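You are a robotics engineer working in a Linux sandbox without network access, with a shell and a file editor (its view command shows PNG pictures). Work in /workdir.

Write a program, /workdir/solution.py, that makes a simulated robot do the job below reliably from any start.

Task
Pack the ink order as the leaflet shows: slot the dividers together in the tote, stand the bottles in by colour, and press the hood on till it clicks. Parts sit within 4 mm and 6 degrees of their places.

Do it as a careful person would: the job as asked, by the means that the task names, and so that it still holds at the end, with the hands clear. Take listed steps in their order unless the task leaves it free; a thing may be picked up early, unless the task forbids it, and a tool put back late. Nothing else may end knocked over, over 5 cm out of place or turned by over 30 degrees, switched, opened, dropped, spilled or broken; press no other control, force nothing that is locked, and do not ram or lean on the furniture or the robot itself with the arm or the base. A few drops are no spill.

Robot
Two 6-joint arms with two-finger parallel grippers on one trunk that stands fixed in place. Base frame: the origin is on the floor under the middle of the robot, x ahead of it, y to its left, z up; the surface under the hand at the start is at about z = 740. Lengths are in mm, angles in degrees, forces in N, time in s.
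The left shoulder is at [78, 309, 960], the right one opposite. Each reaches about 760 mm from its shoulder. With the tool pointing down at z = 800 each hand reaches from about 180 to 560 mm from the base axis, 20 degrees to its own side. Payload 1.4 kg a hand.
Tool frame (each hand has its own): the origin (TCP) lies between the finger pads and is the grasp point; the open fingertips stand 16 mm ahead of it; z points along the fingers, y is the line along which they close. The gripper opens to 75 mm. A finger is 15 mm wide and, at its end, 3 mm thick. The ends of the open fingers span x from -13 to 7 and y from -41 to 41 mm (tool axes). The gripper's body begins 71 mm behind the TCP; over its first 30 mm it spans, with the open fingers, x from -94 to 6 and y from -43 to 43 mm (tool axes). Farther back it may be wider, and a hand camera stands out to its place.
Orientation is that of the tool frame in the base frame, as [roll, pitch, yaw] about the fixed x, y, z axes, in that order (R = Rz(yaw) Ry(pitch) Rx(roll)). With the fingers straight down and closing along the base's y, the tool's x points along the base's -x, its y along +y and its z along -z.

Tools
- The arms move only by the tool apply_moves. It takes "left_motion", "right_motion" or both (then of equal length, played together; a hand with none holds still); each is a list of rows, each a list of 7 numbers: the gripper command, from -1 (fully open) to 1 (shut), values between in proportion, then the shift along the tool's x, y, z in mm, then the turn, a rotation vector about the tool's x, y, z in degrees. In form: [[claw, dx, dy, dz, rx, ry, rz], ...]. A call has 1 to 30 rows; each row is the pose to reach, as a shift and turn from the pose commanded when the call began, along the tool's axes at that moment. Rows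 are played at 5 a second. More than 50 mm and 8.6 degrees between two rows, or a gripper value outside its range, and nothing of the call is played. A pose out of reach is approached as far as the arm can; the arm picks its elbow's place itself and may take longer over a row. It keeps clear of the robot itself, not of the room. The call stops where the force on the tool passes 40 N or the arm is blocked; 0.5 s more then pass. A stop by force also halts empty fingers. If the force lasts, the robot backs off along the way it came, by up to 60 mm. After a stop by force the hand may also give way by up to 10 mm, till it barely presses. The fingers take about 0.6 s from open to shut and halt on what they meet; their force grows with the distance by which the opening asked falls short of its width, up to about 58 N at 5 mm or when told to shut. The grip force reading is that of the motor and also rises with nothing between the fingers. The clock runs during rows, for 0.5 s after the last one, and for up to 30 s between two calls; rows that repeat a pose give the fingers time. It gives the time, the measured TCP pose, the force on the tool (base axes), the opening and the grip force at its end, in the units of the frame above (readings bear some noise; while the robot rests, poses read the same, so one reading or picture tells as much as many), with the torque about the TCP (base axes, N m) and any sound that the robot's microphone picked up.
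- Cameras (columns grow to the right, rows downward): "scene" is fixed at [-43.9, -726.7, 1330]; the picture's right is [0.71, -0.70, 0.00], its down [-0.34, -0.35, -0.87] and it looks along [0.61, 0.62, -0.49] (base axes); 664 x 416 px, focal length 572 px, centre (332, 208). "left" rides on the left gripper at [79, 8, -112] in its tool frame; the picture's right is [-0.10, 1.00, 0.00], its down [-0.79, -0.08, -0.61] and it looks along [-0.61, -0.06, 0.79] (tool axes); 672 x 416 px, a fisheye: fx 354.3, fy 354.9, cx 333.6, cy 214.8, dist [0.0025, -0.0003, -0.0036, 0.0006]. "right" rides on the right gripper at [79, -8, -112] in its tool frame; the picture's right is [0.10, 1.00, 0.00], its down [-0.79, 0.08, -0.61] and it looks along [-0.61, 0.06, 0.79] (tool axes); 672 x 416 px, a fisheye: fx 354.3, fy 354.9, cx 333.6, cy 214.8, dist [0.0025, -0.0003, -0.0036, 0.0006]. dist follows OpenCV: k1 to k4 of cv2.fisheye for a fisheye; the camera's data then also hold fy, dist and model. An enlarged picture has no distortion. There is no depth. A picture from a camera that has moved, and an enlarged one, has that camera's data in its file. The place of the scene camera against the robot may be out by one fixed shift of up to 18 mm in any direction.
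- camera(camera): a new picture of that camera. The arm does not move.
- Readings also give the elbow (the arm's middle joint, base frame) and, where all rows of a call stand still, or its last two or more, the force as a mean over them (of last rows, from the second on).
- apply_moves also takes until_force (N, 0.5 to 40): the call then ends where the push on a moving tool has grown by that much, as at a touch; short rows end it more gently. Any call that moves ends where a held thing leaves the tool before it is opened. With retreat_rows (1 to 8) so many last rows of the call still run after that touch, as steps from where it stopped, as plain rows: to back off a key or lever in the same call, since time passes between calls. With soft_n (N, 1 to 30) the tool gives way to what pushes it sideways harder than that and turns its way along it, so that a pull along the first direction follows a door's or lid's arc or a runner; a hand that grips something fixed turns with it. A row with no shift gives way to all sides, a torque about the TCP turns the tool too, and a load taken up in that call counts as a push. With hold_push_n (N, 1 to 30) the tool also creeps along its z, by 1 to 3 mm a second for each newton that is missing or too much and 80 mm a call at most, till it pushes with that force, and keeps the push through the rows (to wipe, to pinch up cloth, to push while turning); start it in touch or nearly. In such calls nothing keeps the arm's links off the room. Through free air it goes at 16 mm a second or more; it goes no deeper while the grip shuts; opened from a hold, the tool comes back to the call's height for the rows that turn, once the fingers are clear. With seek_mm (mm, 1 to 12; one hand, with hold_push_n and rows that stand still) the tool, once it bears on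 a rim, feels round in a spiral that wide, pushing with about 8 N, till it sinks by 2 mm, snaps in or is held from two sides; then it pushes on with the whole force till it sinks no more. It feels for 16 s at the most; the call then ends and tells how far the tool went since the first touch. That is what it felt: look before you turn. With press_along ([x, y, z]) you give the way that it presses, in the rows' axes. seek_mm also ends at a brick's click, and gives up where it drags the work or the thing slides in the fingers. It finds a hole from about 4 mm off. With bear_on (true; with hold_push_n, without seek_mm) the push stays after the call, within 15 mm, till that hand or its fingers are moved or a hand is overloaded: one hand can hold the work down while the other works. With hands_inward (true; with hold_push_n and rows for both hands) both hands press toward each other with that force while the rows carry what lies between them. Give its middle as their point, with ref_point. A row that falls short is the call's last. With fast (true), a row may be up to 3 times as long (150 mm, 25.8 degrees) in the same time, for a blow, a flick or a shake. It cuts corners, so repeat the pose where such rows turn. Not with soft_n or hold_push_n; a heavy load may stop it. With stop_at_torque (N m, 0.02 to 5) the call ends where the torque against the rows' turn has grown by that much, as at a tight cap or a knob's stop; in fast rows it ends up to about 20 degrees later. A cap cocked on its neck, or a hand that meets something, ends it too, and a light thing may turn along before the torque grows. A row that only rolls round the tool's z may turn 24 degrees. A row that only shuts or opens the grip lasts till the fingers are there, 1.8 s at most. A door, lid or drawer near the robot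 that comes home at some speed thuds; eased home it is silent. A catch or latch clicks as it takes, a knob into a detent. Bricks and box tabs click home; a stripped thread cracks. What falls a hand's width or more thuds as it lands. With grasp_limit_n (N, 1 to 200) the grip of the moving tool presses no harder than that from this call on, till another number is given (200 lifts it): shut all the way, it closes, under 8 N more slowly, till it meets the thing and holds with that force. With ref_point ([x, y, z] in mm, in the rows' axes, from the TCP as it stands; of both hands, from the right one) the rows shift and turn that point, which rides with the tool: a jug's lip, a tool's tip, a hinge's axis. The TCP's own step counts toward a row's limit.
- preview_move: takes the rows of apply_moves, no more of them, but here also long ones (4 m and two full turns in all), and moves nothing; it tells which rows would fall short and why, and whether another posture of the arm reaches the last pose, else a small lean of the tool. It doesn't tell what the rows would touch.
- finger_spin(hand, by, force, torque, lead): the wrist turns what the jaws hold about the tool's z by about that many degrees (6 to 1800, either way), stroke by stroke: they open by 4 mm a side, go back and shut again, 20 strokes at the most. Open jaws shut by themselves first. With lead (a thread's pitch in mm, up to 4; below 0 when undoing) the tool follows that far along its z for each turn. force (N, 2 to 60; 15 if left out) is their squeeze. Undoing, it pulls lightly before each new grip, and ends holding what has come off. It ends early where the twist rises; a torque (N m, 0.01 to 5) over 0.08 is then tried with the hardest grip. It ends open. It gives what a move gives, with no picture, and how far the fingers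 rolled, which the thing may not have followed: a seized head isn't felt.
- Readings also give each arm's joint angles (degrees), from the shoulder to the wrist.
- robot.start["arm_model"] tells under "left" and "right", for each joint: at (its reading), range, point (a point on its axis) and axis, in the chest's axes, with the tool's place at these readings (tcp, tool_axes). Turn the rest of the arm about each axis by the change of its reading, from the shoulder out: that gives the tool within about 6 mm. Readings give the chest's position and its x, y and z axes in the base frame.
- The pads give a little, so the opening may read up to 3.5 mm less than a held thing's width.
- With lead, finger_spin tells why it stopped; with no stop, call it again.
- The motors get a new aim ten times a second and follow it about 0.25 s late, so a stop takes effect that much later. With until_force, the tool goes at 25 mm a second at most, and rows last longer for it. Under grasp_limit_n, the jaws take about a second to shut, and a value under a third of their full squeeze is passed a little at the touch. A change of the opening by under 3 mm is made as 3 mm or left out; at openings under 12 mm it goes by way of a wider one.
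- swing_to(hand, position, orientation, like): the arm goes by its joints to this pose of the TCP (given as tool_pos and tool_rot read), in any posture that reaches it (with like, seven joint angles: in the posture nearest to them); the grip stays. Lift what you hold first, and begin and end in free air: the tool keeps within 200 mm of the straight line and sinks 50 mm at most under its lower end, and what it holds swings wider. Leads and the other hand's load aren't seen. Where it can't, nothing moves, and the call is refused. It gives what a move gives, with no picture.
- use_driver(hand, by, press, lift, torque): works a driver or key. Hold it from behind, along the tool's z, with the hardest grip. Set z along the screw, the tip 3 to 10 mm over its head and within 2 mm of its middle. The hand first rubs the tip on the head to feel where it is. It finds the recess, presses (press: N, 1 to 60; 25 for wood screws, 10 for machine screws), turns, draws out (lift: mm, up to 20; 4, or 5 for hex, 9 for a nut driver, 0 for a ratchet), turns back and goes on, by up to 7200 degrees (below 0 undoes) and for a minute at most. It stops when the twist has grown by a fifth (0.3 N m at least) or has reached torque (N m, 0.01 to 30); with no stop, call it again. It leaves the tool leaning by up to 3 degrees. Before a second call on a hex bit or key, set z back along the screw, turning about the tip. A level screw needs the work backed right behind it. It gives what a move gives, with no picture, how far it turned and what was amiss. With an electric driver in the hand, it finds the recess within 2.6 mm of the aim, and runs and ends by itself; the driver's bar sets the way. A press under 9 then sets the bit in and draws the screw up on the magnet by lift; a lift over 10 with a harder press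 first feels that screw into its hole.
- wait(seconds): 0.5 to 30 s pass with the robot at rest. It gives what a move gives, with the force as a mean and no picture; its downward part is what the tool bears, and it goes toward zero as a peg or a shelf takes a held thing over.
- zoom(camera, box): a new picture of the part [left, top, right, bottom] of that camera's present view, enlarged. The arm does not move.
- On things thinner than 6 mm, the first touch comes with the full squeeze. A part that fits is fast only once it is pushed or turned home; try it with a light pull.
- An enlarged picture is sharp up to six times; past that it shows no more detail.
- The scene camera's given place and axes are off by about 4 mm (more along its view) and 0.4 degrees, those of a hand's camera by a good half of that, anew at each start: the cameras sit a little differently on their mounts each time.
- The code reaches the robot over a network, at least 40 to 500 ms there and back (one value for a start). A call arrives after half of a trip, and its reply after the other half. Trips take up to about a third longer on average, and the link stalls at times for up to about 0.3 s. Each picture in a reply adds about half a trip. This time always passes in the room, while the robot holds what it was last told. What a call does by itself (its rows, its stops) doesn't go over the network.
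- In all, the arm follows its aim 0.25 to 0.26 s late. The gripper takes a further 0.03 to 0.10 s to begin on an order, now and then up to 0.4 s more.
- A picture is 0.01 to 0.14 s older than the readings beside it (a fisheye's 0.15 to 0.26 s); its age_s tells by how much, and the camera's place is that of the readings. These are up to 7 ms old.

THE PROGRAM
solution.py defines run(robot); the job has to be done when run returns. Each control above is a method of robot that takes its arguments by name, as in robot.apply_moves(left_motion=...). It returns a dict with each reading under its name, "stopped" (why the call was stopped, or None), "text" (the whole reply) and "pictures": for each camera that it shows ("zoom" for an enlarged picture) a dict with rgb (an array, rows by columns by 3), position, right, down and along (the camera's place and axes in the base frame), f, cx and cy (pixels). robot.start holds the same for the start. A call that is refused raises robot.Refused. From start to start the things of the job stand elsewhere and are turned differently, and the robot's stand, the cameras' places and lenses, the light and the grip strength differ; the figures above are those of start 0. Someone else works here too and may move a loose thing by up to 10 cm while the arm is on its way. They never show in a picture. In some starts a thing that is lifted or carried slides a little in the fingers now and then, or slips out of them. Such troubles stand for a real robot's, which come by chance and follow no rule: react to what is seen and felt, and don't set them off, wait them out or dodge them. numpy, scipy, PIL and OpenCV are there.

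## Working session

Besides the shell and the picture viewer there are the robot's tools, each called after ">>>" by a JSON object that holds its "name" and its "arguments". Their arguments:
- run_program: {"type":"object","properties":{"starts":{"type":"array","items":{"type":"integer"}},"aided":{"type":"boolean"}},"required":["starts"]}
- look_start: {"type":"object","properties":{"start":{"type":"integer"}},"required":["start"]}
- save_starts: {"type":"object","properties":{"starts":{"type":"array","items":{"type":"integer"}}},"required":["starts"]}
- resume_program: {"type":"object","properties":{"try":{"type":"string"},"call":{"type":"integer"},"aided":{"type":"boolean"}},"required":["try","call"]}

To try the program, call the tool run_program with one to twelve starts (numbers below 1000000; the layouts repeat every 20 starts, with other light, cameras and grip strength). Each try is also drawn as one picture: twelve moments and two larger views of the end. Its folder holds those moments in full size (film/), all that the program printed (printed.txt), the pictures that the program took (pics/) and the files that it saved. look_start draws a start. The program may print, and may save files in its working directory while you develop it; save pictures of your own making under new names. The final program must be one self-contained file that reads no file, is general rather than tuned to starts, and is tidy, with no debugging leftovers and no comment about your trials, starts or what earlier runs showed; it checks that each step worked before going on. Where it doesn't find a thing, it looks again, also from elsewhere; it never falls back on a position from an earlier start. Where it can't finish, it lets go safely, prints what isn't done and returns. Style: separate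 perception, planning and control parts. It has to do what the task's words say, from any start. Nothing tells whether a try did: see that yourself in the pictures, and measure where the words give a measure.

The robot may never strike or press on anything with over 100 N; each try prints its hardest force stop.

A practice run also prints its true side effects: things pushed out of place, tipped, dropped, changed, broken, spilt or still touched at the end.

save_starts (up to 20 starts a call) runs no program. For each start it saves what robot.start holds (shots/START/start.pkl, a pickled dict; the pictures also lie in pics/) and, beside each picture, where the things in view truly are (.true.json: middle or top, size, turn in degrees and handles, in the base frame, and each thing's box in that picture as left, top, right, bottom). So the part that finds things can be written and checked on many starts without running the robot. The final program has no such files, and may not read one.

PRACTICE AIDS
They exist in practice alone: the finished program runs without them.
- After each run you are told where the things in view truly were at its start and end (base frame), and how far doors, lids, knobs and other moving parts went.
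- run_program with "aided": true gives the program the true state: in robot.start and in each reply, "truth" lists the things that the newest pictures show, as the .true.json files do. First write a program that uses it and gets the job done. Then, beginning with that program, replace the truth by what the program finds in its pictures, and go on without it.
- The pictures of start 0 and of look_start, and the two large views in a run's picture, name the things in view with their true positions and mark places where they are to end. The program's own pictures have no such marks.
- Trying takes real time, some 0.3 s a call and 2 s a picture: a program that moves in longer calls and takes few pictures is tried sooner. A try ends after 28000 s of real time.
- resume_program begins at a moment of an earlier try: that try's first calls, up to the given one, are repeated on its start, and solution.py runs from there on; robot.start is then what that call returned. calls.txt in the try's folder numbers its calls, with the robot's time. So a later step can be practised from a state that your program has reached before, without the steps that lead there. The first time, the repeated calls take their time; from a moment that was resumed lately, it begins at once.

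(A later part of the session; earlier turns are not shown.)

>>> {"name": "run_program", "arguments": {"starts": [0,1,2,3,4,5,6,7,8,9]}}

```text
start 0: the program ran to its end; ended at 35 s after 22 calls; force stops 0; side effects: none; picture: runs/007_start0/film.png
truly, at the start (base frame, mm): short divider middle [563.0, 147.0, 782.0], turned 1.0 degrees; short divider middle [562.0, 185.0, 782.0], turned 1.0 degrees; short divider middle [562.0, 223.0, 782.0], turned 1.0 degrees; long divider middle [561.0, 261.0, 782.0], turned 1.0 degrees; long divider middle [561.0, 299.0, 782.0], turned 1.0 degrees; red ink bottle middle [515.0, -264.0, 791.0], turned -90.0 degrees; blue ink bottle middle [353.0, -134.0, 791.0], turned -54.0 degrees; blue ink bottle middle [366.0, -344.0, 791.0], turned -42.0 degrees; red ink bottle middle [631.0, -183.0, 791.0], turned 4.0 degrees; black ink bottle middle [378.0, -223.0, 791.0], turned -15.0 degrees; black ink bottle middle [515.0, -338.0, 791.0], turned 25.0 degrees; black ink bottle middle [440.0, -338.0, 791.0], turned 48.0 degrees; black ink bottle middle [619.0, -271.0, 791.0], turned 86.0 degrees; red ink bottle middle [436.0, -426.0, 791.0], turned 61.0 degrees; blue ink bottle middle [570.0, -437.0, 791.0], turned 141.0 degrees; blue ink bottle middle [459.0, -178.0, 791.0], turned 128.0 degrees
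truly, at the end (base frame, mm): short divider middle [563.0, 147.0, 782.0], turned 1.0 degrees; short divider middle [562.0, 185.0, 782.0], turned 1.0 degrees; short divider middle [562.0, 223.0, 782.0], turned 1.0 degrees; long divider middle [561.0, 261.0, 782.0], turned 1.0 degrees; long divider middle [561.0, 299.0, 782.0], turned 1.0 degrees; red ink bottle middle [515.0, -264.0, 791.0], turned -90.0 degrees; blue ink bottle middle [353.0, -134.0, 791.0], turned -54.0 degrees; blue ink bottle middle [366.0, -344.0, 791.0], turned -42.0 degrees; red ink bottle middle [631.0, -183.0, 791.0], turned 4.0 degrees; black ink bottle middle [378.0, -223.0, 791.0], turned -15.0 degrees; black ink bottle middle [515.0, -338.0, 791.0], turned 25.0 degrees; black ink bottle middle [440.0, -338.0, 791.0], turned 48.0 degrees; black ink bottle middle [619.0, -271.0, 791.0], turned 86.0 degrees; red ink bottle middle [436.0, -426.0, 791.0], turned 61.0 degrees; blue ink bottle middle [570.0, -437.0, 791.0], turned 141.0 degrees; blue ink bottle middle [459.0, -178.0, 791.0], turned 128.0 degrees

start 1: the program ran to its end; ended at 31 s after 22 calls; force stops 0; side effects: none; picture: runs/007_start1/film.png
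truly, at the start (base frame, mm): short divider middle [526.0, 156.0, 782.0], turned 7.0 degrees; short divider middle [522.0, 194.0, 782.0], turned 7.0 degrees; short divider middle [517.0, 232.0, 782.0], turned 7.0 degrees; long divider middle [512.0, 269.0, 782.0], turned 7.0 degrees; long divider middle [507.0, 307.0, 782.0], turned 7.0 degrees; red ink bottle middle [511.0, -264.0, 791.0], turned -87.0 degrees; blue ink bottle middle [328.0, -131.0, 791.0], turned -31.0 degrees; blue ink bottle middle [435.0, -421.0, 791.0], turned -42.0 degrees; red ink bottle middle [613.0, -183.0, 791.0], turned -4.0 degrees; black ink bottle middle [421.0, -195.0, 791.0], turned -31.0 degrees; black ink bottle middle [515.0, -343.0, 791.0], turned 25.0 degrees; black ink bottle middle [380.0, -303.0, 791.0], turned 77.0 degrees; black ink bottle middle [594.0, -266.0, 791.0], turned 82.0 degrees; red ink bottle middle [512.0, -438.0, 791.0], turned 112.0 degrees; blue ink bottle middle [666.0, -398.0, 791.0], turned 96.0 degrees; blue ink bottle middle [521.0, -197.0, 791.0], turned 145.0 degrees
truly, at the end (base frame, mm): short divider middle [526.0, 156.0, 782.0], turned 7.0 degrees; short divider middle [522.0, 194.0, 782.0], turned 7.0 degrees; short divider middle [517.0, 232.0, 782.0], turned 7.0 degrees; long divider middle [512.0, 269.0, 782.0], turned 7.0 degrees; long divider middle [507.0, 307.0, 782.0], turned 7.0 degrees; red ink bottle middle [511.0, -264.0, 791.0], turned -87.0 degrees; blue ink bottle middle [328.0, -131.0, 791.0], turned -31.0 degrees; blue ink bottle middle [435.0, -421.0, 791.0], turned -42.0 degrees; red ink bottle middle [613.0, -183.0, 791.0], turned -4.0 degrees; black ink bottle middle [421.0, -195.0, 791.0], turned -31.0 degrees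; black ink bottle middle [515.0, -343.0, 791.0], turned 25.0 degrees; black ink bottle middle [380.0, -303.0, 791.0], turned 77.0 degrees; black ink bottle middle [594.0, -266.0, 791.0], turned 82.0 degrees; red ink bottle middle [512.0, -438.0, 791.0], turned 112.0 degrees; blue ink bottle middle [666.0, -398.0, 791.0], turned 96.0 degrees; blue ink bottle middle [521.0, -197.0, 791.0], turned 145.0 degrees

start 2: the program ran to its end; ended at 37 s after 22 calls; force stops 0; side effects: none; picture: runs/007_start2/film.png
truly, at the start (base frame, mm): short divider middle [525.0, 161.0, 782.0], turned -2.0 degrees; short divider middle [526.0, 199.0, 782.0], turned -2.0 degrees; short divider middle [527.0, 237.0, 782.0], turned -2.0 degrees; long divider middle [528.0, 275.0, 782.0], turned -2.0 degrees; long divider middle [529.0, 313.0, 782.0], turned -2.0 degrees; red ink bottle middle [515.0, -264.0, 791.0], turned -90.0 degrees; blue ink bottle middle [335.0, -121.0, 791.0], turned -94.0 degrees; blue ink bottle middle [341.0, -345.0, 791.0], turned -48.0 degrees; red ink bottle middle [594.0, -191.0, 791.0], turned -17.0 degrees; black ink bottle middle [344.0, -187.0, 791.0], turned -13.0 degrees; black ink bottle middle [385.0, -263.0, 791.0], turned 24.0 degrees; black ink bottle middle [420.0, -379.0, 791.0], turned 40.0 degrees; black ink bottle middle [598.0, -260.0, 791.0], turned 83.0 degrees; red ink bottle middle [495.0, -414.0, 791.0], turned 110.0 degrees; blue ink bottle middle [691.0, -286.0, 791.0], turned 92.0 degrees; blue ink bottle middle [508.0, -200.0, 791.0], turned 111.0 degrees
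truly, at the end (base frame, mm): short divider middle [525.0, 161.0, 782.0], turned -2.0 degrees; short divider middle [526.0, 199.0, 782.0], turned -2.0 degrees; short divider middle [527.0, 237.0, 782.0], turned -2.0 degrees; long divider middle [528.0, 275.0, 782.0], turned -2.0 degrees; long divider middle [529.0, 313.0, 782.0], turned -2.0 degrees; red ink bottle middle [515.0, -264.0, 791.0], turned -90.0 degrees; blue ink bottle middle [335.0, -121.0, 791.0], turned -94.0 degrees; blue ink bottle middle [341.0, -345.0, 791.0], turned -48.0 degrees; red ink bottle middle [594.0, -191.0, 791.0], turned -17.0 degrees; black ink bottle middle [344.0, -187.0, 791.0], turned -13.0 degrees; black ink bottle middle [385.0, -263.0, 791.0], turned 24.0 degrees; black ink bottle middle [420.0, -379.0, 791.0], turned 40.0 degrees; black ink bottle middle [598.0, -260.0, 791.0], turned 83.0 degrees; red ink bottle middle [495.0, -414.0, 791.0], turned 110.0 degrees; blue ink bottle middle [691.0, -286.0, 791.0], turned 92.0 degrees; blue ink bottle middle [508.0, -200.0, 791.0], turned 111.0 degrees

start 3: the program ran to its end; ended at 32 s after 22 calls; force stops 0; side effects: none; picture: runs/007_start3/film.png
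truly, at the start (base frame, mm): short divider middle [522.0, 120.0, 782.0], turned 3.0 degrees; short divider middle [520.0, 158.0, 782.0], turned 3.0 degrees; short divider middle [518.0, 196.0, 782.0], turned 3.0 degrees; long divider middle [516.0, 234.0, 782.0], turned 3.0 degrees; long divider middle [514.0, 272.0, 782.0], turned 3.0 degrees; red ink bottle middle [504.0, -312.0, 791.0], turned -94.0 degrees; blue ink bottle middle [357.0, -145.0, 791.0], turned -39.0 degrees; blue ink bottle middle [326.0, -376.0, 791.0], turned -45.0 degrees; red ink bottle middle [669.0, -205.0, 791.0], turned 10.0 degrees; black ink bottle middle [376.0, -230.0, 791.0], turned -23.0 degrees; black ink bottle middle [515.0, -393.0, 791.0], turned 18.0 degrees; black ink bottle middle [436.0, -310.0, 791.0], turned 62.0 degrees; black ink bottle middle [652.0, -305.0, 791.0], turned 90.0 degrees; red ink bottle middle [421.0, -420.0, 791.0], turned 76.0 degrees; blue ink bottle middle [562.0, -489.0, 791.0], turned 84.0 degrees; blue ink bottle middle [528.0, -242.0, 791.0], turned 128.0 degrees
truly, at the end (base frame, mm): short divider middle [522.0, 120.0, 782.0], turned 3.0 degrees; short divider middle [520.0, 158.0, 782.0], turned 3.0 degrees; short divider middle [518.0, 196.0, 782.0], turned 3.0 degrees; long divider middle [516.0, 234.0, 782.0], turned 3.0 degrees; long divider middle [514.0, 272.0, 782.0], turned 3.0 degrees; red ink bottle middle [504.0, -312.0, 791.0], turned -94.0 degrees; blue ink bottle middle [357.0, -145.0, 791.0], turned -39.0 degrees; blue ink bottle middle [326.0, -376.0, 791.0], turned -45.0 degrees; red ink bottle middle [669.0, -205.0, 791.0], turned 10.0 degrees; black ink bottle middle [376.0, -230.0, 791.0], turned -23.0 degrees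; black ink bottle middle [515.0, -393.0, 791.0], turned 18.0 degrees; black ink bottle middle [436.0, -310.0, 791.0], turned 62.0 degrees; black ink bottle middle [652.0, -305.0, 791.0], turned 90.0 degrees; red ink bottle middle [421.0, -420.0, 791.0], turned 76.0 degrees; blue ink bottle middle [562.0, -489.0, 791.0], turned 84.0 degrees; blue ink bottle middle [528.0, -242.0, 791.0], turned 128.0 degrees

start 4: the program ran to its end; ended at 34 s after 22 calls; force stops 0; side effects: none; picture: runs/007_start4/film.png
truly, at the start (base frame, mm): short divider middle [524.0, 104.0, 782.0], turned -2.0 degrees; short divider middle [525.0, 142.0, 782.0], turned -2.0 degrees; short divider middle [527.0, 180.0, 782.0], turned -2.0 degrees; long divider middle [528.0, 218.0, 782.0], turned -2.0 degrees; long divider middle [530.0, 256.0, 782.0], turned -2.0 degrees; red ink bottle middle [526.0, -315.0, 791.0], turned -89.0 degrees; blue ink bottle middle [352.0, -162.0, 791.0], turned -89.0 degrees; blue ink bottle middle [387.0, -488.0, 791.0], turned -44.0 degrees; red ink bottle middle [594.0, -235.0, 791.0], turned -21.0 degrees; black ink bottle middle [404.0, -278.0, 791.0], turned -5.0 degrees; black ink bottle middle [519.0, -389.0, 791.0], turned 23.0 degrees; black ink bottle middle [358.0, -362.0, 791.0], turned 37.0 degrees; black ink bottle middle [594.0, -310.0, 791.0], turned 74.0 degrees; red ink bottle middle [476.0, -472.0, 791.0], turned 111.0 degrees; blue ink bottle middle [715.0, -448.0, 791.0], turned 151.0 degrees; blue ink bottle middle [501.0, -232.0, 791.0], turned 138.0 degrees
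truly, at the end (base frame, mm): short divider middle [524.0, 104.0, 782.0], turned -2.0 degrees; short divider middle [525.0, 142.0, 782.0], turned -2.0 degrees; short divider middle [527.0, 180.0, 782.0], turned -2.0 degrees; long divider middle [528.0, 218.0, 782.0], turned -2.0 degrees; long divider middle [530.0, 256.0, 782.0], turned -2.0 degrees; red ink bottle middle [526.0, -315.0, 791.0], turned -89.0 degrees; blue ink bottle middle [352.0, -162.0, 791.0], turned -89.0 degrees; blue ink bottle middle [387.0, -488.0, 791.0], turned -44.0 degrees; red ink bottle middle [594.0, -235.0, 791.0], turned -21.0 degrees; black ink bottle middle [404.0, -278.0, 791.0], turned -5.0 degrees; black ink bottle middle [519.0, -389.0, 791.0], turned 23.0 degrees; black ink bottle middle [358.0, -362.0, 791.0], turned 37.0 degrees; black ink bottle middle [594.0, -310.0, 791.0], turned 74.0 degrees; red ink bottle middle [476.0, -472.0, 791.0], turned 111.0 degrees; blue ink bottle middle [715.0, -448.0, 791.0], turned 151.0 degrees; blue ink bottle middle [501.0, -232.0, 791.0], turned 138.0 degrees

start 5: the program ran to its end; ended at 32 s after 22 calls; force stops 0; side effects: none; picture: runs/007_start5/film.png
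truly, at the start (base frame, mm): short divider middle [538.0, 155.0, 782.0], turned -7.0 degrees; short divider middle [543.0, 193.0, 782.0], turned -7.0 degrees; short divider middle [548.0, 231.0, 782.0], turned -7.0 degrees; long divider middle [552.0, 269.0, 782.0], turned -7.0 degrees; long divider middle [557.0, 306.0, 782.0], turned -7.0 degrees; red ink bottle middle [508.0, -263.0, 791.0], turned -95.0 degrees; blue ink bottle middle [378.0, -137.0, 791.0], turned -62.0 degrees; blue ink bottle middle [356.0, -277.0, 791.0], turned -55.0 degrees; red ink bottle middle [607.0, -180.0, 791.0], turned -1.0 degrees; black ink bottle middle [439.0, -248.0, 791.0], turned -13.0 degrees; black ink bottle middle [515.0, -338.0, 791.0], turned 25.0 degrees; black ink bottle middle [435.0, -328.0, 791.0], turned 45.0 degrees; black ink bottle middle [579.0, -262.0, 791.0], turned 78.0 degrees; red ink bottle middle [466.0, -416.0, 791.0], turned 92.0 degrees; blue ink bottle middle [559.0, -452.0, 791.0], turned 129.0 degrees; blue ink bottle middle [536.0, -191.0, 791.0], turned 145.0 degrees
truly, at the end (base frame, mm): short divider middle [538.0, 155.0, 782.0], turned -7.0 degrees; short divider middle [543.0, 193.0, 782.0], turned -7.0 degrees; short divider middle [548.0, 231.0, 782.0], turned -7.0 degrees; long divider middle [552.0, 269.0, 782.0], turned -7.0 degrees; long divider middle [557.0, 306.0, 782.0], turned -7.0 degrees; red ink bottle middle [508.0, -263.0, 791.0], turned -95.0 degrees; blue ink bottle middle [378.0, -137.0, 791.0], turned -62.0 degrees; blue ink bottle middle [356.0, -277.0, 791.0], turned -55.0 degrees; red ink bottle middle [607.0, -180.0, 791.0], turned -1.0 degrees; black ink bottle middle [439.0, -248.0, 791.0], turned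 -13.0 degrees; black ink bottle middle [515.0, -338.0, 791.0], turned 25.0 degrees; black ink bottle middle [435.0, -328.0, 791.0], turned 45.0 degrees; black ink bottle middle [579.0, -262.0, 791.0], turned 78.0 degrees; red ink bottle middle [466.0, -416.0, 791.0], turned 92.0 degrees; blue ink bottle middle [559.0, -452.0, 791.0], turned 129.0 degrees; blue ink bottle middle [536.0, -191.0, 791.0], turned 145.0 degrees

start 6: the program ran to its end; ended at 29 s after 22 calls; force stops 0; side effects: none; picture: runs/007_start6/film.png
truly, at the start (base frame, mm): short divider middle [539.0, 118.0, 782.0], turned 2.0 degrees; short divider middle [538.0, 156.0, 782.0], turned 2.0 degrees; short divider middle [537.0, 194.0, 782.0], turned 2.0 degrees; long divider middle [536.0, 232.0, 782.0], turned 2.0 degrees; long divider middle [535.0, 270.0, 782.0], turned 2.0 degrees; red ink bottle middle [513.0, -312.0, 791.0], turned -93.0 degrees; blue ink bottle middle [328.0, -159.0, 791.0], turned -45.0 degrees; blue ink bottle middle [323.0, -370.0, 791.0], turned -25.0 degrees; red ink bottle middle [590.0, -240.0, 791.0], turned -21.0 degrees; black ink bottle middle [328.0, -270.0, 791.0], turned -18.0 degrees; black ink bottle middle [515.0, -389.0, 791.0], turned 25.0 degrees; black ink bottle middle [420.0, -401.0, 791.0], turned 73.0 degrees; black ink bottle middle [590.0, -314.0, 791.0], turned 71.0 degrees; red ink bottle middle [464.0, -499.0, 791.0], turned 97.0 degrees; blue ink bottle middle [559.0, -501.0, 791.0], turned 113.0 degrees; blue ink bottle middle [414.0, -235.0, 791.0], turned 174.0 degrees
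truly, at the end (base frame, mm): short divider middle [539.0, 118.0, 782.0], turned 2.0 degrees; short divider middle [538.0, 156.0, 782.0], turned 2.0 degrees; short divider middle [537.0, 194.0, 782.0], turned 2.0 degrees; long divider middle [536.0, 232.0, 782.0], turned 2.0 degrees; long divider middle [535.0, 270.0, 782.0], turned 2.0 degrees; red ink bottle middle [513.0, -312.0, 791.0], turned -93.0 degrees; blue ink bottle middle [328.0, -159.0, 791.0], turned -45.0 degrees; blue ink bottle middle [323.0, -370.0, 791.0], turned -25.0 degrees; red ink bottle middle [590.0, -240.0, 791.0], turned -21.0 degrees; black ink bottle middle [328.0, -270.0, 791.0], turned -18.0 degrees; black ink bottle middle [515.0, -389.0, 791.0], turned 25.0 degrees; black ink bottle middle [420.0, -401.0, 791.0], turned 73.0 degrees; black ink bottle middle [590.0, -314.0, 791.0], turned 71.0 degrees; red ink bottle middle [464.0, -499.0, 791.0], turned 97.0 degrees; blue ink bottle middle [559.0, -501.0, 791.0], turned 113.0 degrees; blue ink bottle middle [414.0, -235.0, 791.0], turned 174.0 degrees

start 7: the program ran to its end; ended at 28 s after 22 calls; force stops 0; side effects: none; picture: runs/007_start7/film.png
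truly, at the start (base frame, mm): short divider middle [521.0, 166.0, 782.0], turned -11.0 degrees; short divider middle [528.0, 203.0, 782.0], turned -11.0 degrees; short divider middle [535.0, 240.0, 782.0], turned -11.0 degrees; long divider middle [543.0, 278.0, 782.0], turned -11.0 degrees; long divider middle [550.0, 315.0, 782.0], turned -11.0 degrees; red ink bottle middle [503.0, -264.0, 791.0], turned -96.0 degrees; blue ink bottle middle [394.0, -119.0, 791.0], turned -68.0 degrees; blue ink bottle middle [413.0, -426.0, 791.0], turned -66.0 degrees; red ink bottle middle [673.0, -186.0, 791.0], turned -20.0 degrees; black ink bottle middle [360.0, -194.0, 791.0], turned 18.0 degrees; black ink bottle middle [518.0, -337.0, 791.0], turned 19.0 degrees; black ink bottle middle [328.0, -321.0, 791.0], turned 43.0 degrees; black ink bottle middle [671.0, -275.0, 791.0], turned 60.0 degrees; red ink bottle middle [405.0, -326.0, 791.0], turned 115.0 degrees; blue ink bottle middle [625.0, -456.0, 791.0], turned 83.0 degrees; blue ink bottle middle [506.0, -181.0, 791.0], turned 142.0 degrees
truly, at the end (base frame, mm): short divider middle [521.0, 166.0, 782.0], turned -11.0 degrees; short divider middle [528.0, 203.0, 782.0], turned -11.0 degrees; short divider middle [535.0, 240.0, 782.0], turned -11.0 degrees; long divider middle [543.0, 278.0, 782.0], turned -11.0 degrees; long divider middle [550.0, 315.0, 782.0], turned -11.0 degrees; red ink bottle middle [503.0, -264.0, 791.0], turned -96.0 degrees; blue ink bottle middle [394.0, -119.0, 791.0], turned -68.0 degrees; blue ink bottle middle [413.0, -426.0, 791.0], turned -66.0 degrees; red ink bottle middle [673.0, -186.0, 791.0], turned -20.0 degrees; black ink bottle middle [360.0, -194.0, 791.0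], turned 18.0 degrees; black ink bottle middle [518.0, -337.0, 791.0], turned 19.0 degrees; black ink bottle middle [328.0, -321.0, 791.0], turned 43.0 degrees; black ink bottle middle [671.0, -275.0, 791.0], turned 60.0 degrees; red ink bottle middle [405.0, -326.0, 791.0], turned 115.0 degrees; blue ink bottle middle [625.0, -456.0, 791.0], turned 83.0 degrees; blue ink bottle middle [506.0, -181.0, 791.0], turned 142.0 degrees

start 8: the program ran to its end; ended at 30 s after 22 calls; force stops 0; side effects: none; picture: runs/007_start8/film.png
truly, at the start (base frame, mm): short divider middle [510.0, 169.0, 782.0], turned -5.0 degrees; short divider middle [514.0, 207.0, 782.0], turned -5.0 degrees; short divider middle [517.0, 245.0, 782.0], turned -5.0 degrees; long divider middle [520.0, 283.0, 782.0], turned -5.0 degrees; long divider middle [524.0, 321.0, 782.0], turned -5.0 degrees; red ink bottle middle [509.0, -262.0, 791.0], turned -94.0 degrees; blue ink bottle middle [362.0, -120.0, 791.0], turned -93.0 degrees; blue ink bottle middle [351.0, -355.0, 791.0], turned -71.0 degrees; red ink bottle middle [634.0, -176.0, 791.0], turned -24.0 degrees; black ink bottle middle [392.0, -230.0, 791.0], turned 2.0 degrees; black ink bottle middle [515.0, -338.0, 791.0], turned 25.0 degrees; black ink bottle middle [430.0, -361.0, 791.0], turned 46.0 degrees; black ink bottle middle [635.0, -265.0, 791.0], turned 85.0 degrees; red ink bottle middle [514.0, -436.0, 791.0], turned 88.0 degrees; blue ink bottle middle [598.0, -450.0, 791.0], turned 119.0 degrees; blue ink bottle middle [516.0, -190.0, 791.0], turned 135.0 degrees
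truly, at the end (base frame, mm): short divider middle [510.0, 169.0, 782.0], turned -5.0 degrees; short divider middle [514.0, 207.0, 782.0], turned -5.0 degrees; short divider middle [517.0, 245.0, 782.0], turned -5.0 degrees; long divider middle [520.0, 283.0, 782.0], turned -5.0 degrees; long divider middle [524.0, 321.0, 782.0], turned -5.0 degrees; red ink bottle middle [509.0, -262.0, 791.0], turned -94.0 degrees; blue ink bottle middle [362.0, -120.0, 791.0], turned -93.0 degrees; blue ink bottle middle [351.0, -355.0, 791.0], turned -71.0 degrees; red ink bottle middle [634.0, -176.0, 791.0], turned -24.0 degrees; black ink bottle middle [392.0, -230.0, 791.0], turned 2.0 degrees; black ink bottle middle [515.0, -338.0, 791.0], turned 25.0 degrees; black ink bottle middle [430.0, -361.0, 791.0], turned 46.0 degrees; black ink bottle middle [635.0, -265.0, 791.0], turned 85.0 degrees; red ink bottle middle [514.0, -436.0, 791.0], turned 88.0 degrees; blue ink bottle middle [598.0, -450.0, 791.0], turned 119.0 degrees; blue ink bottle middle [516.0, -190.0, 791.0], turned 135.0 degrees

start 9: the program ran to its end; ended at 31 s after 22 calls; force stops 0; side effects: none; picture: runs/007_start9/film.png
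truly, at the start (base frame, mm): short divider middle [529.0, 154.0, 782.0], turned 1.0 degrees; short divider middle [528.0, 192.0, 782.0], turned 1.0 degrees; short divider middle [528.0, 230.0, 782.0], turned 1.0 degrees; long divider middle [528.0, 268.0, 782.0], turned 1.0 degrees; long divider middle [527.0, 306.0, 782.0], turned 1.0 degrees; red ink bottle middle [504.0, -264.0, 791.0], turned -88.0 degrees; blue ink bottle middle [352.0, -117.0, 791.0], turned -68.0 degrees; blue ink bottle middle [384.0, -433.0, 791.0], turned -39.0 degrees; red ink bottle middle [596.0, -185.0, 791.0], turned -18.0 degrees; black ink bottle middle [366.0, -276.0, 791.0], turned 12.0 degrees; black ink bottle middle [514.0, -342.0, 791.0], turned 24.0 degrees; black ink bottle middle [420.0, -349.0, 791.0], turned 42.0 degrees; black ink bottle middle [646.0, -262.0, 791.0], turned 91.0 degrees; red ink bottle middle [467.0, -457.0, 791.0], turned 75.0 degrees; blue ink bottle middle [581.0, -434.0, 791.0], turned 103.0 degrees; blue ink bottle middle [519.0, -178.0, 791.0], turned 137.0 degrees
truly, at the end (base frame, mm): short divider middle [529.0, 154.0, 782.0], turned 1.0 degrees; short divider middle [528.0, 192.0, 782.0], turned 1.0 degrees; short divider middle [528.0, 230.0, 782.0], turned 1.0 degrees; long divider middle [528.0, 268.0, 782.0], turned 1.0 degrees; long divider middle [527.0, 306.0, 782.0], turned 1.0 degrees; red ink bottle middle [504.0, -264.0, 791.0], turned -88.0 degrees; blue ink bottle middle [352.0, -117.0, 791.0], turned -68.0 degrees; blue ink bottle middle [384.0, -433.0, 791.0], turned -39.0 degrees; red ink bottle middle [596.0, -185.0, 791.0], turned -18.0 degrees; black ink bottle middle [366.0, -276.0, 791.0], turned 12.0 degrees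; black ink bottle middle [514.0, -342.0, 791.0], turned 24.0 degrees; black ink bottle middle [420.0, -349.0, 791.0], turned 42.0 degrees; black ink bottle middle [646.0, -262.0, 791.0], turned 91.0 degrees; red ink bottle middle [467.0, -457.0, 791.0], turned 75.0 degrees; blue ink bottle middle [581.0, -434.0, 791.0], turned 103.0 degrees; blue ink bottle middle [519.0, -178.0, 791.0], turned 137.0 degrees
```

>>> {"name": "run_program", "arguments": {"starts": [10,11,12,13,14,15,16,17,18,19]}}

```text
start 10: the program ran to its end; ended at 28 s after 22 calls; force stops 0; side effects: none; picture: runs/008_start10/film.png
truly, at the start (base frame, mm): short divider middle [520.0, 162.0, 782.0], turned 9.0 degrees; short divider middle [514.0, 200.0, 782.0], turned 9.0 degrees; short divider middle [509.0, 237.0, 782.0], turned 9.0 degrees; long divider middle [503.0, 275.0, 782.0], turned 9.0 degrees; long divider middle [497.0, 312.0, 782.0], turned 9.0 degrees; red ink bottle middle [521.0, -267.0, 791.0], turned -89.0 degrees; blue ink bottle middle [370.0, -162.0, 791.0], turned -79.0 degrees; blue ink bottle middle [363.0, -354.0, 791.0], turned -28.0 degrees; red ink bottle middle [642.0, -196.0, 791.0], turned -13.0 degrees; black ink bottle middle [344.0, -240.0, 791.0], turned -33.0 degrees; black ink bottle middle [518.0, -333.0, 791.0], turned 11.0 degrees; black ink bottle middle [439.0, -325.0, 791.0], turned 73.0 degrees; black ink bottle middle [681.0, -283.0, 791.0], turned 72.0 degrees; red ink bottle middle [493.0, -454.0, 791.0], turned 108.0 degrees; blue ink bottle middle [646.0, -435.0, 791.0], turned 138.0 degrees; blue ink bottle middle [546.0, -182.0, 791.0], turned 139.0 degrees
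truly, at the end (base frame, mm): short divider middle [520.0, 162.0, 782.0], turned 9.0 degrees; short divider middle [514.0, 200.0, 782.0], turned 9.0 degrees; short divider middle [509.0, 237.0, 782.0], turned 9.0 degrees; long divider middle [503.0, 275.0, 782.0], turned 9.0 degrees; long divider middle [497.0, 312.0, 782.0], turned 9.0 degrees; red ink bottle middle [521.0, -267.0, 791.0], turned -89.0 degrees; blue ink bottle middle [370.0, -162.0, 791.0], turned -79.0 degrees; blue ink bottle middle [363.0, -354.0, 791.0], turned -28.0 degrees; red ink bottle middle [642.0, -196.0, 791.0], turned -13.0 degrees; black ink bottle middle [344.0, -240.0, 791.0], turned -33.0 degrees; black ink bottle middle [518.0, -333.0, 791.0], turned 11.0 degrees; black ink bottle middle [439.0, -325.0, 791.0], turned 73.0 degrees; black ink bottle middle [681.0, -283.0, 791.0], turned 72.0 degrees; red ink bottle middle [493.0, -454.0, 791.0], turned 108.0 degrees; blue ink bottle middle [646.0, -435.0, 791.0], turned 138.0 degrees; blue ink bottle middle [546.0, -182.0, 791.0], turned 139.0 degrees

start 11: the program ran to its end; ended at 30 s after 22 calls; force stops 0; side effects: none; picture: runs/008_start11/film.png
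truly, at the start (base frame, mm): short divider middle [544.0, 114.0, 782.0], turned 4.0 degrees; short divider middle [542.0, 152.0, 782.0], turned 4.0 degrees; short divider middle [539.0, 190.0, 782.0], turned 4.0 degrees; long divider middle [537.0, 228.0, 782.0], turned 4.0 degrees; long divider middle [534.0, 266.0, 782.0], turned 4.0 degrees; red ink bottle middle [515.0, -314.0, 791.0], turned -90.0 degrees; blue ink bottle middle [359.0, -119.0, 791.0], turned -95.0 degrees; blue ink bottle middle [325.0, -336.0, 791.0], turned -73.0 degrees; red ink bottle middle [599.0, -237.0, 791.0], turned -31.0 degrees; black ink bottle middle [332.0, -221.0, 791.0], turned -15.0 degrees; black ink bottle middle [516.0, -380.0, 791.0], turned 28.0 degrees; black ink bottle middle [429.0, -351.0, 791.0], turned 35.0 degrees; black ink bottle middle [607.0, -306.0, 791.0], turned 83.0 degrees; red ink bottle middle [500.0, -504.0, 791.0], turned 104.0 degrees; blue ink bottle middle [625.0, -500.0, 791.0], turned 130.0 degrees; blue ink bottle middle [504.0, -243.0, 791.0], turned 165.0 degrees
truly, at the end (base frame, mm): short divider middle [544.0, 114.0, 782.0], turned 4.0 degrees; short divider middle [542.0, 152.0, 782.0], turned 4.0 degrees; short divider middle [539.0, 190.0, 782.0], turned 4.0 degrees; long divider middle [537.0, 228.0, 782.0], turned 4.0 degrees; long divider middle [534.0, 266.0, 782.0], turned 4.0 degrees; red ink bottle middle [515.0, -314.0, 791.0], turned -90.0 degrees; blue ink bottle middle [359.0, -119.0, 791.0], turned -95.0 degrees; blue ink bottle middle [325.0, -336.0, 791.0], turned -73.0 degrees; red ink bottle middle [599.0, -237.0, 791.0], turned -31.0 degrees; black ink bottle middle [332.0, -221.0, 791.0], turned -15.0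 degrees; black ink bottle middle [516.0, -380.0, 791.0], turned 28.0 degrees; black ink bottle middle [429.0, -351.0, 791.0], turned 35.0 degrees; black ink bottle middle [607.0, -306.0, 791.0], turned 83.0 degrees; red ink bottle middle [500.0, -504.0, 791.0], turned 104.0 degrees; blue ink bottle middle [625.0, -500.0, 791.0], turned 130.0 degrees; blue ink bottle middle [504.0, -243.0, 791.0], turned 165.0 degrees

start 12: the program ran to its end; ended at 31 s after 22 calls; force stops 0; side effects: none; picture: runs/008_start12/film.png
truly, at the start (base frame, mm): short divider middle [535.0, 112.0, 782.0], turned 6.0 degrees; short divider middle [531.0, 150.0, 782.0], turned 6.0 degrees; short divider middle [528.0, 188.0, 782.0], turned 6.0 degrees; long divider middle [524.0, 225.0, 782.0], turned 6.0 degrees; long divider middle [520.0, 263.0, 782.0], turned 6.0 degrees; red ink bottle middle [518.0, -310.0, 791.0], turned -80.0 degrees; blue ink bottle middle [378.0, -132.0, 791.0], turned -69.0 degrees; blue ink bottle middle [318.0, -396.0, 791.0], turned -72.0 degrees; red ink bottle middle [646.0, -223.0, 791.0], turned -4.0 degrees; black ink bottle middle [389.0, -280.0, 791.0], turned 4.0 degrees; black ink bottle middle [515.0, -388.0, 791.0], turned 25.0 degrees; black ink bottle middle [433.0, -400.0, 791.0], turned 44.0 degrees; black ink bottle middle [605.0, -313.0, 791.0], turned 55.0 degrees; red ink bottle middle [468.0, -494.0, 791.0], turned 101.0 degrees; blue ink bottle middle [673.0, -386.0, 791.0], turned 79.0 degrees; blue ink bottle middle [574.0, -237.0, 791.0], turned 131.0 degrees
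truly, at the end (base frame, mm): short divider middle [535.0, 112.0, 782.0], turned 6.0 degrees; short divider middle [531.0, 150.0, 782.0], turned 6.0 degrees; short divider middle [528.0, 188.0, 782.0], turned 6.0 degrees; long divider middle [524.0, 225.0, 782.0], turned 6.0 degrees; long divider middle [520.0, 263.0, 782.0], turned 6.0 degrees; red ink bottle middle [518.0, -310.0, 791.0], turned -80.0 degrees; blue ink bottle middle [378.0, -132.0, 791.0], turned -69.0 degrees; blue ink bottle middle [318.0, -396.0, 791.0], turned -72.0 degrees; red ink bottle middle [646.0, -223.0, 791.0], turned -4.0 degrees; black ink bottle middle [389.0, -280.0, 791.0], turned 4.0 degrees; black ink bottle middle [515.0, -388.0, 791.0], turned 25.0 degrees; black ink bottle middle [433.0, -400.0, 791.0], turned 44.0 degrees; black ink bottle middle [605.0, -313.0, 791.0], turned 55.0 degrees; red ink bottle middle [468.0, -494.0, 791.0], turned 101.0 degrees; blue ink bottle middle [673.0, -386.0, 791.0], turned 79.0 degrees; blue ink bottle middle [574.0, -237.0, 791.0], turned 131.0 degrees

start 13: the program ran to its end; ended at 29 s after 22 calls; force stops 0; side effects: none; picture: runs/008_start13/film.png
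truly, at the start (base frame, mm): short divider middle [546.0, 70.0, 782.0], turned -2.0 degrees; short divider middle [547.0, 108.0, 782.0], turned -2.0 degrees; short divider middle [549.0, 146.0, 782.0], turned -2.0 degrees; long divider middle [550.0, 184.0, 782.0], turned -2.0 degrees; long divider middle [551.0, 222.0, 782.0], turned -2.0 degrees; red ink bottle middle [509.0, -367.0, 791.0], turned -101.0 degrees; blue ink bottle middle [324.0, -192.0, 791.0], turned -30.0 degrees; blue ink bottle middle [444.0, -515.0, 791.0], turned -32.0 degrees; red ink bottle middle [600.0, -281.0, 791.0], turned -7.0 degrees; black ink bottle middle [408.0, -339.0, 791.0], turned -13.0 degrees; black ink bottle middle [515.0, -438.0, 791.0], turned 25.0 degrees; black ink bottle middle [384.0, -425.0, 791.0], turned 32.0 degrees; black ink bottle middle [620.0, -353.0, 791.0], turned 78.0 degrees; red ink bottle middle [515.0, -532.0, 791.0], turned 99.0 degrees; blue ink bottle middle [664.0, -544.0, 791.0], turned 110.0 degrees; blue ink bottle middle [487.0, -296.0, 791.0], turned 160.0 degrees
truly, at the end (base frame, mm): short divider middle [546.0, 70.0, 782.0], turned -2.0 degrees; short divider middle [547.0, 108.0, 782.0], turned -2.0 degrees; short divider middle [549.0, 146.0, 782.0], turned -2.0 degrees; long divider middle [550.0, 184.0, 782.0], turned -2.0 degrees; long divider middle [551.0, 222.0, 782.0], turned -2.0 degrees; red ink bottle middle [509.0, -367.0, 791.0], turned -101.0 degrees; blue ink bottle middle [324.0, -192.0, 791.0], turned -30.0 degrees; blue ink bottle middle [444.0, -515.0, 791.0], turned -32.0 degrees; red ink bottle middle [600.0, -281.0, 791.0], turned -7.0 degrees; black ink bottle middle [408.0, -339.0, 791.0], turned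 -13.0 degrees; black ink bottle middle [515.0, -438.0, 791.0], turned 25.0 degrees; black ink bottle middle [384.0, -425.0, 791.0], turned 32.0 degrees; black ink bottle middle [620.0, -353.0, 791.0], turned 78.0 degrees; red ink bottle middle [515.0, -532.0, 791.0], turned 99.0 degrees; blue ink bottle middle [664.0, -544.0, 791.0], turned 110.0 degrees; blue ink bottle middle [487.0, -296.0, 791.0], turned 160.0 degrees

start 14: the program ran to its end; ended at 30 s after 22 calls; force stops 0; side effects: none; picture: runs/008_start14/film.png
truly, at the start (base frame, mm): short divider middle [469.0, 214.0, 782.0], turned 4.0 degrees; short divider middle [466.0, 252.0, 782.0], turned 4.0 degrees; short divider middle [463.0, 290.0, 782.0], turned 4.0 degrees; long divider middle [461.0, 328.0, 782.0], turned 4.0 degrees; long divider middle [458.0, 366.0, 782.0], turned 4.0 degrees; red ink bottle middle [500.0, -212.0, 791.0], turned -92.0 degrees; blue ink bottle middle [382.0, -143.0, 791.0], turned -44.0 degrees; blue ink bottle middle [346.0, -314.0, 791.0], turned -11.0 degrees; red ink bottle middle [589.0, -140.0, 791.0], turned -24.0 degrees; black ink bottle middle [370.0, -219.0, 791.0], turned 7.0 degrees; black ink bottle middle [519.0, -282.0, 791.0], turned 23.0 degrees; black ink bottle middle [424.0, -305.0, 791.0], turned 45.0 degrees; black ink bottle middle [590.0, -214.0, 791.0], turned 71.0 degrees; red ink bottle middle [522.0, -381.0, 791.0], turned 95.0 degrees; blue ink bottle middle [706.0, -340.0, 791.0], turned 130.0 degrees; blue ink bottle middle [477.0, -136.0, 791.0], turned 148.0 degrees
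truly, at the end (base frame, mm): short divider middle [469.0, 214.0, 782.0], turned 4.0 degrees; short divider middle [466.0, 252.0, 782.0], turned 4.0 degrees; short divider middle [463.0, 290.0, 782.0], turned 4.0 degrees; long divider middle [461.0, 328.0, 782.0], turned 4.0 degrees; long divider middle [458.0, 366.0, 782.0], turned 4.0 degrees; red ink bottle middle [500.0, -212.0, 791.0], turned -92.0 degrees; blue ink bottle middle [382.0, -143.0, 791.0], turned -44.0 degrees; blue ink bottle middle [346.0, -314.0, 791.0], turned -11.0 degrees; red ink bottle middle [589.0, -140.0, 791.0], turned -24.0 degrees; black ink bottle middle [370.0, -219.0, 791.0], turned 7.0 degrees; black ink bottle middle [519.0, -282.0, 791.0], turned 23.0 degrees; black ink bottle middle [424.0, -305.0, 791.0], turned 45.0 degrees; black ink bottle middle [590.0, -214.0, 791.0], turned 71.0 degrees; red ink bottle middle [522.0, -381.0, 791.0], turned 95.0 degrees; blue ink bottle middle [706.0, -340.0, 791.0], turned 130.0 degrees; blue ink bottle middle [477.0, -136.0, 791.0], turned 148.0 degrees

start 15: the program ran to its end; ended at 30 s after 22 calls; force stops 0; side effects: none; picture: runs/008_start15/film.png
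truly, at the start (base frame, mm): short divider middle [520.0, 152.0, 782.0], turned 1.0 degrees; short divider middle [520.0, 190.0, 782.0], turned 1.0 degrees; short divider middle [519.0, 228.0, 782.0], turned 1.0 degrees; long divider middle [519.0, 266.0, 782.0], turned 1.0 degrees; long divider middle [519.0, 304.0, 782.0], turned 1.0 degrees; red ink bottle middle [512.0, -263.0, 791.0], turned -87.0 degrees; blue ink bottle middle [370.0, -182.0, 791.0], turned -81.0 degrees; blue ink bottle middle [385.0, -426.0, 791.0], turned -78.0 degrees; red ink bottle middle [651.0, -188.0, 791.0], turned -16.0 degrees; black ink bottle middle [361.0, -260.0, 791.0], turned 33.0 degrees; black ink bottle middle [434.0, -263.0, 791.0], turned 2.0 degrees; black ink bottle middle [481.0, -339.0, 791.0], turned 45.0 degrees; black ink bottle middle [600.0, -265.0, 791.0], turned 77.0 degrees; red ink bottle middle [489.0, -445.0, 791.0], turned 65.0 degrees; blue ink bottle middle [695.0, -414.0, 791.0], turned 99.0 degrees; blue ink bottle middle [508.0, -192.0, 791.0], turned 150.0 degrees
truly, at the end (base frame, mm): short divider middle [520.0, 152.0, 782.0], turned 1.0 degrees; short divider middle [520.0, 190.0, 782.0], turned 1.0 degrees; short divider middle [519.0, 228.0, 782.0], turned 1.0 degrees; long divider middle [519.0, 266.0, 782.0], turned 1.0 degrees; long divider middle [519.0, 304.0, 782.0], turned 1.0 degrees; red ink bottle middle [512.0, -263.0, 791.0], turned -87.0 degrees; blue ink bottle middle [370.0, -182.0, 791.0], turned -81.0 degrees; blue ink bottle middle [385.0, -426.0, 791.0], turned -78.0 degrees; red ink bottle middle [651.0, -188.0, 791.0], turned -16.0 degrees; black ink bottle middle [361.0, -260.0, 791.0], turned 33.0 degrees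; black ink bottle middle [434.0, -263.0, 791.0], turned 2.0 degrees; black ink bottle middle [481.0, -339.0, 791.0], turned 45.0 degrees; black ink bottle middle [600.0, -265.0, 791.0], turned 77.0 degrees; red ink bottle middle [489.0, -445.0, 791.0], turned 65.0 degrees; blue ink bottle middle [695.0, -414.0, 791.0], turned 99.0 degrees; blue ink bottle middle [508.0, -192.0, 791.0], turned 150.0 degrees

start 16: the program ran to its end; ended at 34 s after 22 calls; force stops 0; side effects: none; picture: runs/008_start16/film.png
truly, at the start (base frame, mm): short divider middle [532.0, 160.0, 782.0], turned -6.0 degrees; short divider middle [536.0, 198.0, 782.0], turned -6.0 degrees; short divider middle [540.0, 236.0, 782.0], turned -6.0 degrees; long divider middle [544.0, 274.0, 782.0], turned -6.0 degrees; long divider middle [548.0, 311.0, 782.0], turned -6.0 degrees; red ink bottle middle [508.0, -267.0, 791.0], turned -92.0 degrees; blue ink bottle middle [361.0, -132.0, 791.0], turned -55.0 degrees; blue ink bottle middle [360.0, -293.0, 791.0], turned -8.0 degrees; red ink bottle middle [590.0, -190.0, 791.0], turned -21.0 degrees; black ink bottle middle [408.0, -219.0, 791.0], turned -11.0 degrees; black ink bottle middle [515.0, -338.0, 791.0], turned 25.0 degrees; black ink bottle middle [439.0, -338.0, 791.0], turned 74.0 degrees; black ink bottle middle [579.0, -262.0, 791.0], turned 76.0 degrees; red ink bottle middle [500.0, -431.0, 791.0], turned 65.0 degrees; blue ink bottle middle [584.0, -452.0, 791.0], turned 110.0 degrees; blue ink bottle middle [494.0, -199.0, 791.0], turned 140.0 degrees
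truly, at the end (base frame, mm): short divider middle [532.0, 160.0, 782.0], turned -6.0 degrees; short divider middle [536.0, 198.0, 782.0], turned -6.0 degrees; short divider middle [540.0, 236.0, 782.0], turned -6.0 degrees; long divider middle [544.0, 274.0, 782.0], turned -6.0 degrees; long divider middle [548.0, 311.0, 782.0], turned -6.0 degrees; red ink bottle middle [508.0, -267.0, 791.0], turned -92.0 degrees; blue ink bottle middle [361.0, -132.0, 791.0], turned -55.0 degrees; blue ink bottle middle [360.0, -293.0, 791.0], turned -8.0 degrees; red ink bottle middle [590.0, -190.0, 791.0], turned -21.0 degrees; black ink bottle middle [408.0, -219.0, 791.0], turned -11.0 degrees; black ink bottle middle [515.0, -338.0, 791.0], turned 25.0 degrees; black ink bottle middle [439.0, -338.0, 791.0], turned 74.0 degrees; black ink bottle middle [579.0, -262.0, 791.0], turned 76.0 degrees; red ink bottle middle [500.0, -431.0, 791.0], turned 65.0 degrees; blue ink bottle middle [584.0, -452.0, 791.0], turned 110.0 degrees; blue ink bottle middle [494.0, -199.0, 791.0], turned 140.0 degrees

start 17: the program ran to its end; ended at 31 s after 22 calls; force stops 0; side effects: none; picture: runs/008_start17/film.png
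truly, at the start (base frame, mm): short divider middle [531.0, 155.0, 782.0], turned 1.0 degrees; short divider middle [530.0, 193.0, 782.0], turned 1.0 degrees; short divider middle [529.0, 231.0, 782.0], turned 1.0 degrees; long divider middle [528.0, 269.0, 782.0], turned 1.0 degrees; long divider middle [527.0, 307.0, 782.0], turned 1.0 degrees; red ink bottle middle [499.0, -265.0, 791.0], turned -91.0 degrees; blue ink bottle middle [349.0, -167.0, 791.0], turned -96.0 degrees; blue ink bottle middle [403.0, -442.0, 791.0], turned -35.0 degrees; red ink bottle middle [622.0, -192.0, 791.0], turned -17.0 degrees; black ink bottle middle [338.0, -259.0, 791.0], turned -3.0 degrees; black ink bottle middle [515.0, -338.0, 791.0], turned 25.0 degrees; black ink bottle middle [424.0, -210.0, 791.0], turned 11.0 degrees; black ink bottle middle [614.0, -261.0, 791.0], turned 86.0 degrees; red ink bottle middle [503.0, -438.0, 791.0], turned 96.0 degrees; blue ink bottle middle [693.0, -352.0, 791.0], turned 115.0 degrees; blue ink bottle middle [498.0, -186.0, 791.0], turned 135.0 degrees
truly, at the end (base frame, mm): short divider middle [531.0, 155.0, 782.0], turned 1.0 degrees; short divider middle [530.0, 193.0, 782.0], turned 1.0 degrees; short divider middle [529.0, 231.0, 782.0], turned 1.0 degrees; long divider middle [528.0, 269.0, 782.0], turned 1.0 degrees; long divider middle [527.0, 307.0, 782.0], turned 1.0 degrees; red ink bottle middle [499.0, -265.0, 791.0], turned -91.0 degrees; blue ink bottle middle [349.0, -167.0, 791.0], turned -96.0 degrees; blue ink bottle middle [403.0, -442.0, 791.0], turned -35.0 degrees; red ink bottle middle [622.0, -192.0, 791.0], turned -17.0 degrees; black ink bottle middle [338.0, -259.0, 791.0], turned -3.0 degrees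; black ink bottle middle [515.0, -338.0, 791.0], turned 25.0 degrees; black ink bottle middle [424.0, -210.0, 791.0], turned 11.0 degrees; black ink bottle middle [614.0, -261.0, 791.0], turned 86.0 degrees; red ink bottle middle [503.0, -438.0, 791.0], turned 96.0 degrees; blue ink bottle middle [693.0, -352.0, 791.0], turned 115.0 degrees; blue ink bottle middle [498.0, -186.0, 791.0], turned 135.0 degrees

start 18: the program ran to its end; ended at 35 s after 22 calls; force stops 0; side effects: none; picture: runs/008_start18/film.png
truly, at the start (base frame, mm): short divider middle [549.0, 160.0, 782.0], turned 7.0 degrees; short divider middle [544.0, 198.0, 782.0], turned 7.0 degrees; short divider middle [539.0, 235.0, 782.0], turned 7.0 degrees; long divider middle [534.0, 273.0, 782.0], turned 7.0 degrees; long divider middle [530.0, 311.0, 782.0], turned 7.0 degrees; red ink bottle middle [523.0, -260.0, 791.0], turned -98.0 degrees; blue ink bottle middle [423.0, -174.0, 791.0], turned -37.0 degrees; blue ink bottle middle [380.0, -427.0, 791.0], turned -78.0 degrees; red ink bottle middle [632.0, -188.0, 791.0], turned 6.0 degrees; black ink bottle middle [363.0, -268.0, 791.0], turned -30.0 degrees; black ink bottle middle [515.0, -336.0, 791.0], turned 22.0 degrees; black ink bottle middle [405.0, -346.0, 791.0], turned 68.0 degrees; black ink bottle middle [600.0, -259.0, 791.0], turned 66.0 degrees; red ink bottle middle [470.0, -451.0, 791.0], turned 112.0 degrees; blue ink bottle middle [662.0, -438.0, 791.0], turned 96.0 degrees; blue ink bottle middle [502.0, -183.0, 791.0], turned 136.0 degrees
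truly, at the end (base frame, mm): short divider middle [549.0, 160.0, 782.0], turned 7.0 degrees; short divider middle [544.0, 198.0, 782.0], turned 7.0 degrees; short divider middle [539.0, 235.0, 782.0], turned 7.0 degrees; long divider middle [534.0, 273.0, 782.0], turned 7.0 degrees; long divider middle [530.0, 311.0, 782.0], turned 7.0 degrees; red ink bottle middle [523.0, -260.0, 791.0], turned -98.0 degrees; blue ink bottle middle [423.0, -174.0, 791.0], turned -37.0 degrees; blue ink bottle middle [380.0, -427.0, 791.0], turned -78.0 degrees; red ink bottle middle [632.0, -188.0, 791.0], turned 6.0 degrees; black ink bottle middle [363.0, -268.0, 791.0], turned -30.0 degrees; black ink bottle middle [515.0, -336.0, 791.0], turned 22.0 degrees; black ink bottle middle [405.0, -346.0, 791.0], turned 68.0 degrees; black ink bottle middle [600.0, -259.0, 791.0], turned 66.0 degrees; red ink bottle middle [470.0, -451.0, 791.0], turned 112.0 degrees; blue ink bottle middle [662.0, -438.0, 791.0], turned 96.0 degrees; blue ink bottle middle [502.0, -183.0, 791.0], turned 136.0 degrees

start 19: the program ran to its end; ended at 37 s after 22 calls; force stops 0; side effects: none; picture: runs/008_start19/film.png
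truly, at the start (base frame, mm): short divider middle [531.0, 111.0, 782.0], turned 6.0 degrees; short divider middle [527.0, 149.0, 782.0], turned 6.0 degrees; short divider middle [523.0, 187.0, 782.0], turned 6.0 degrees; long divider middle [519.0, 225.0, 782.0], turned 6.0 degrees; long divider middle [516.0, 263.0, 782.0], turned 6.0 degrees; red ink bottle middle [554.0, -312.0, 791.0], turned -101.0 degrees; blue ink bottle middle [366.0, -166.0, 791.0], turned -57.0 degrees; blue ink bottle middle [466.0, -479.0, 791.0], turned -55.0 degrees; red ink bottle middle [641.0, -236.0, 791.0], turned -30.0 degrees; black ink bottle middle [389.0, -252.0, 791.0], turned -20.0 degrees; black ink bottle middle [457.0, -299.0, 791.0], turned -11.0 degrees; black ink bottle middle [463.0, -402.0, 791.0], turned 49.0 degrees; black ink bottle middle [714.0, -319.0, 791.0], turned 56.0 degrees; red ink bottle middle [567.0, -481.0, 791.0], turned 91.0 degrees; blue ink bottle middle [715.0, -481.0, 791.0], turned 105.0 degrees; blue ink bottle middle [526.0, -244.0, 791.0], turned 167.0 degrees
truly, at the end (base frame, mm): short divider middle [531.0, 111.0, 782.0], turned 6.0 degrees; short divider middle [527.0, 149.0, 782.0], turned 6.0 degrees; short divider middle [523.0, 187.0, 782.0], turned 6.0 degrees; long divider middle [519.0, 225.0, 782.0], turned 6.0 degrees; long divider middle [516.0, 263.0, 782.0], turned 6.0 degrees; red ink bottle middle [554.0, -312.0, 791.0], turned -101.0 degrees; blue ink bottle middle [366.0, -166.0, 791.0], turned -57.0 degrees; blue ink bottle middle [466.0, -479.0, 791.0], turned -55.0 degrees; red ink bottle middle [641.0, -236.0, 791.0], turned -30.0 degrees; black ink bottle middle [389.0, -252.0, 791.0], turned -20.0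 degrees; black ink bottle middle [457.0, -299.0, 791.0], turned -11.0 degrees; black ink bottle middle [463.0, -402.0, 791.0], turned 49.0 degrees; black ink bottle middle [714.0, -319.0, 791.0], turned 56.0 degrees; red ink bottle middle [567.0, -481.0, 791.0], turned 91.0 degrees; blue ink bottle middle [715.0, -481.0, 791.0], turned 105.0 degrees; blue ink bottle middle [526.0, -244.0, 791.0], turned 167.0 degrees
```

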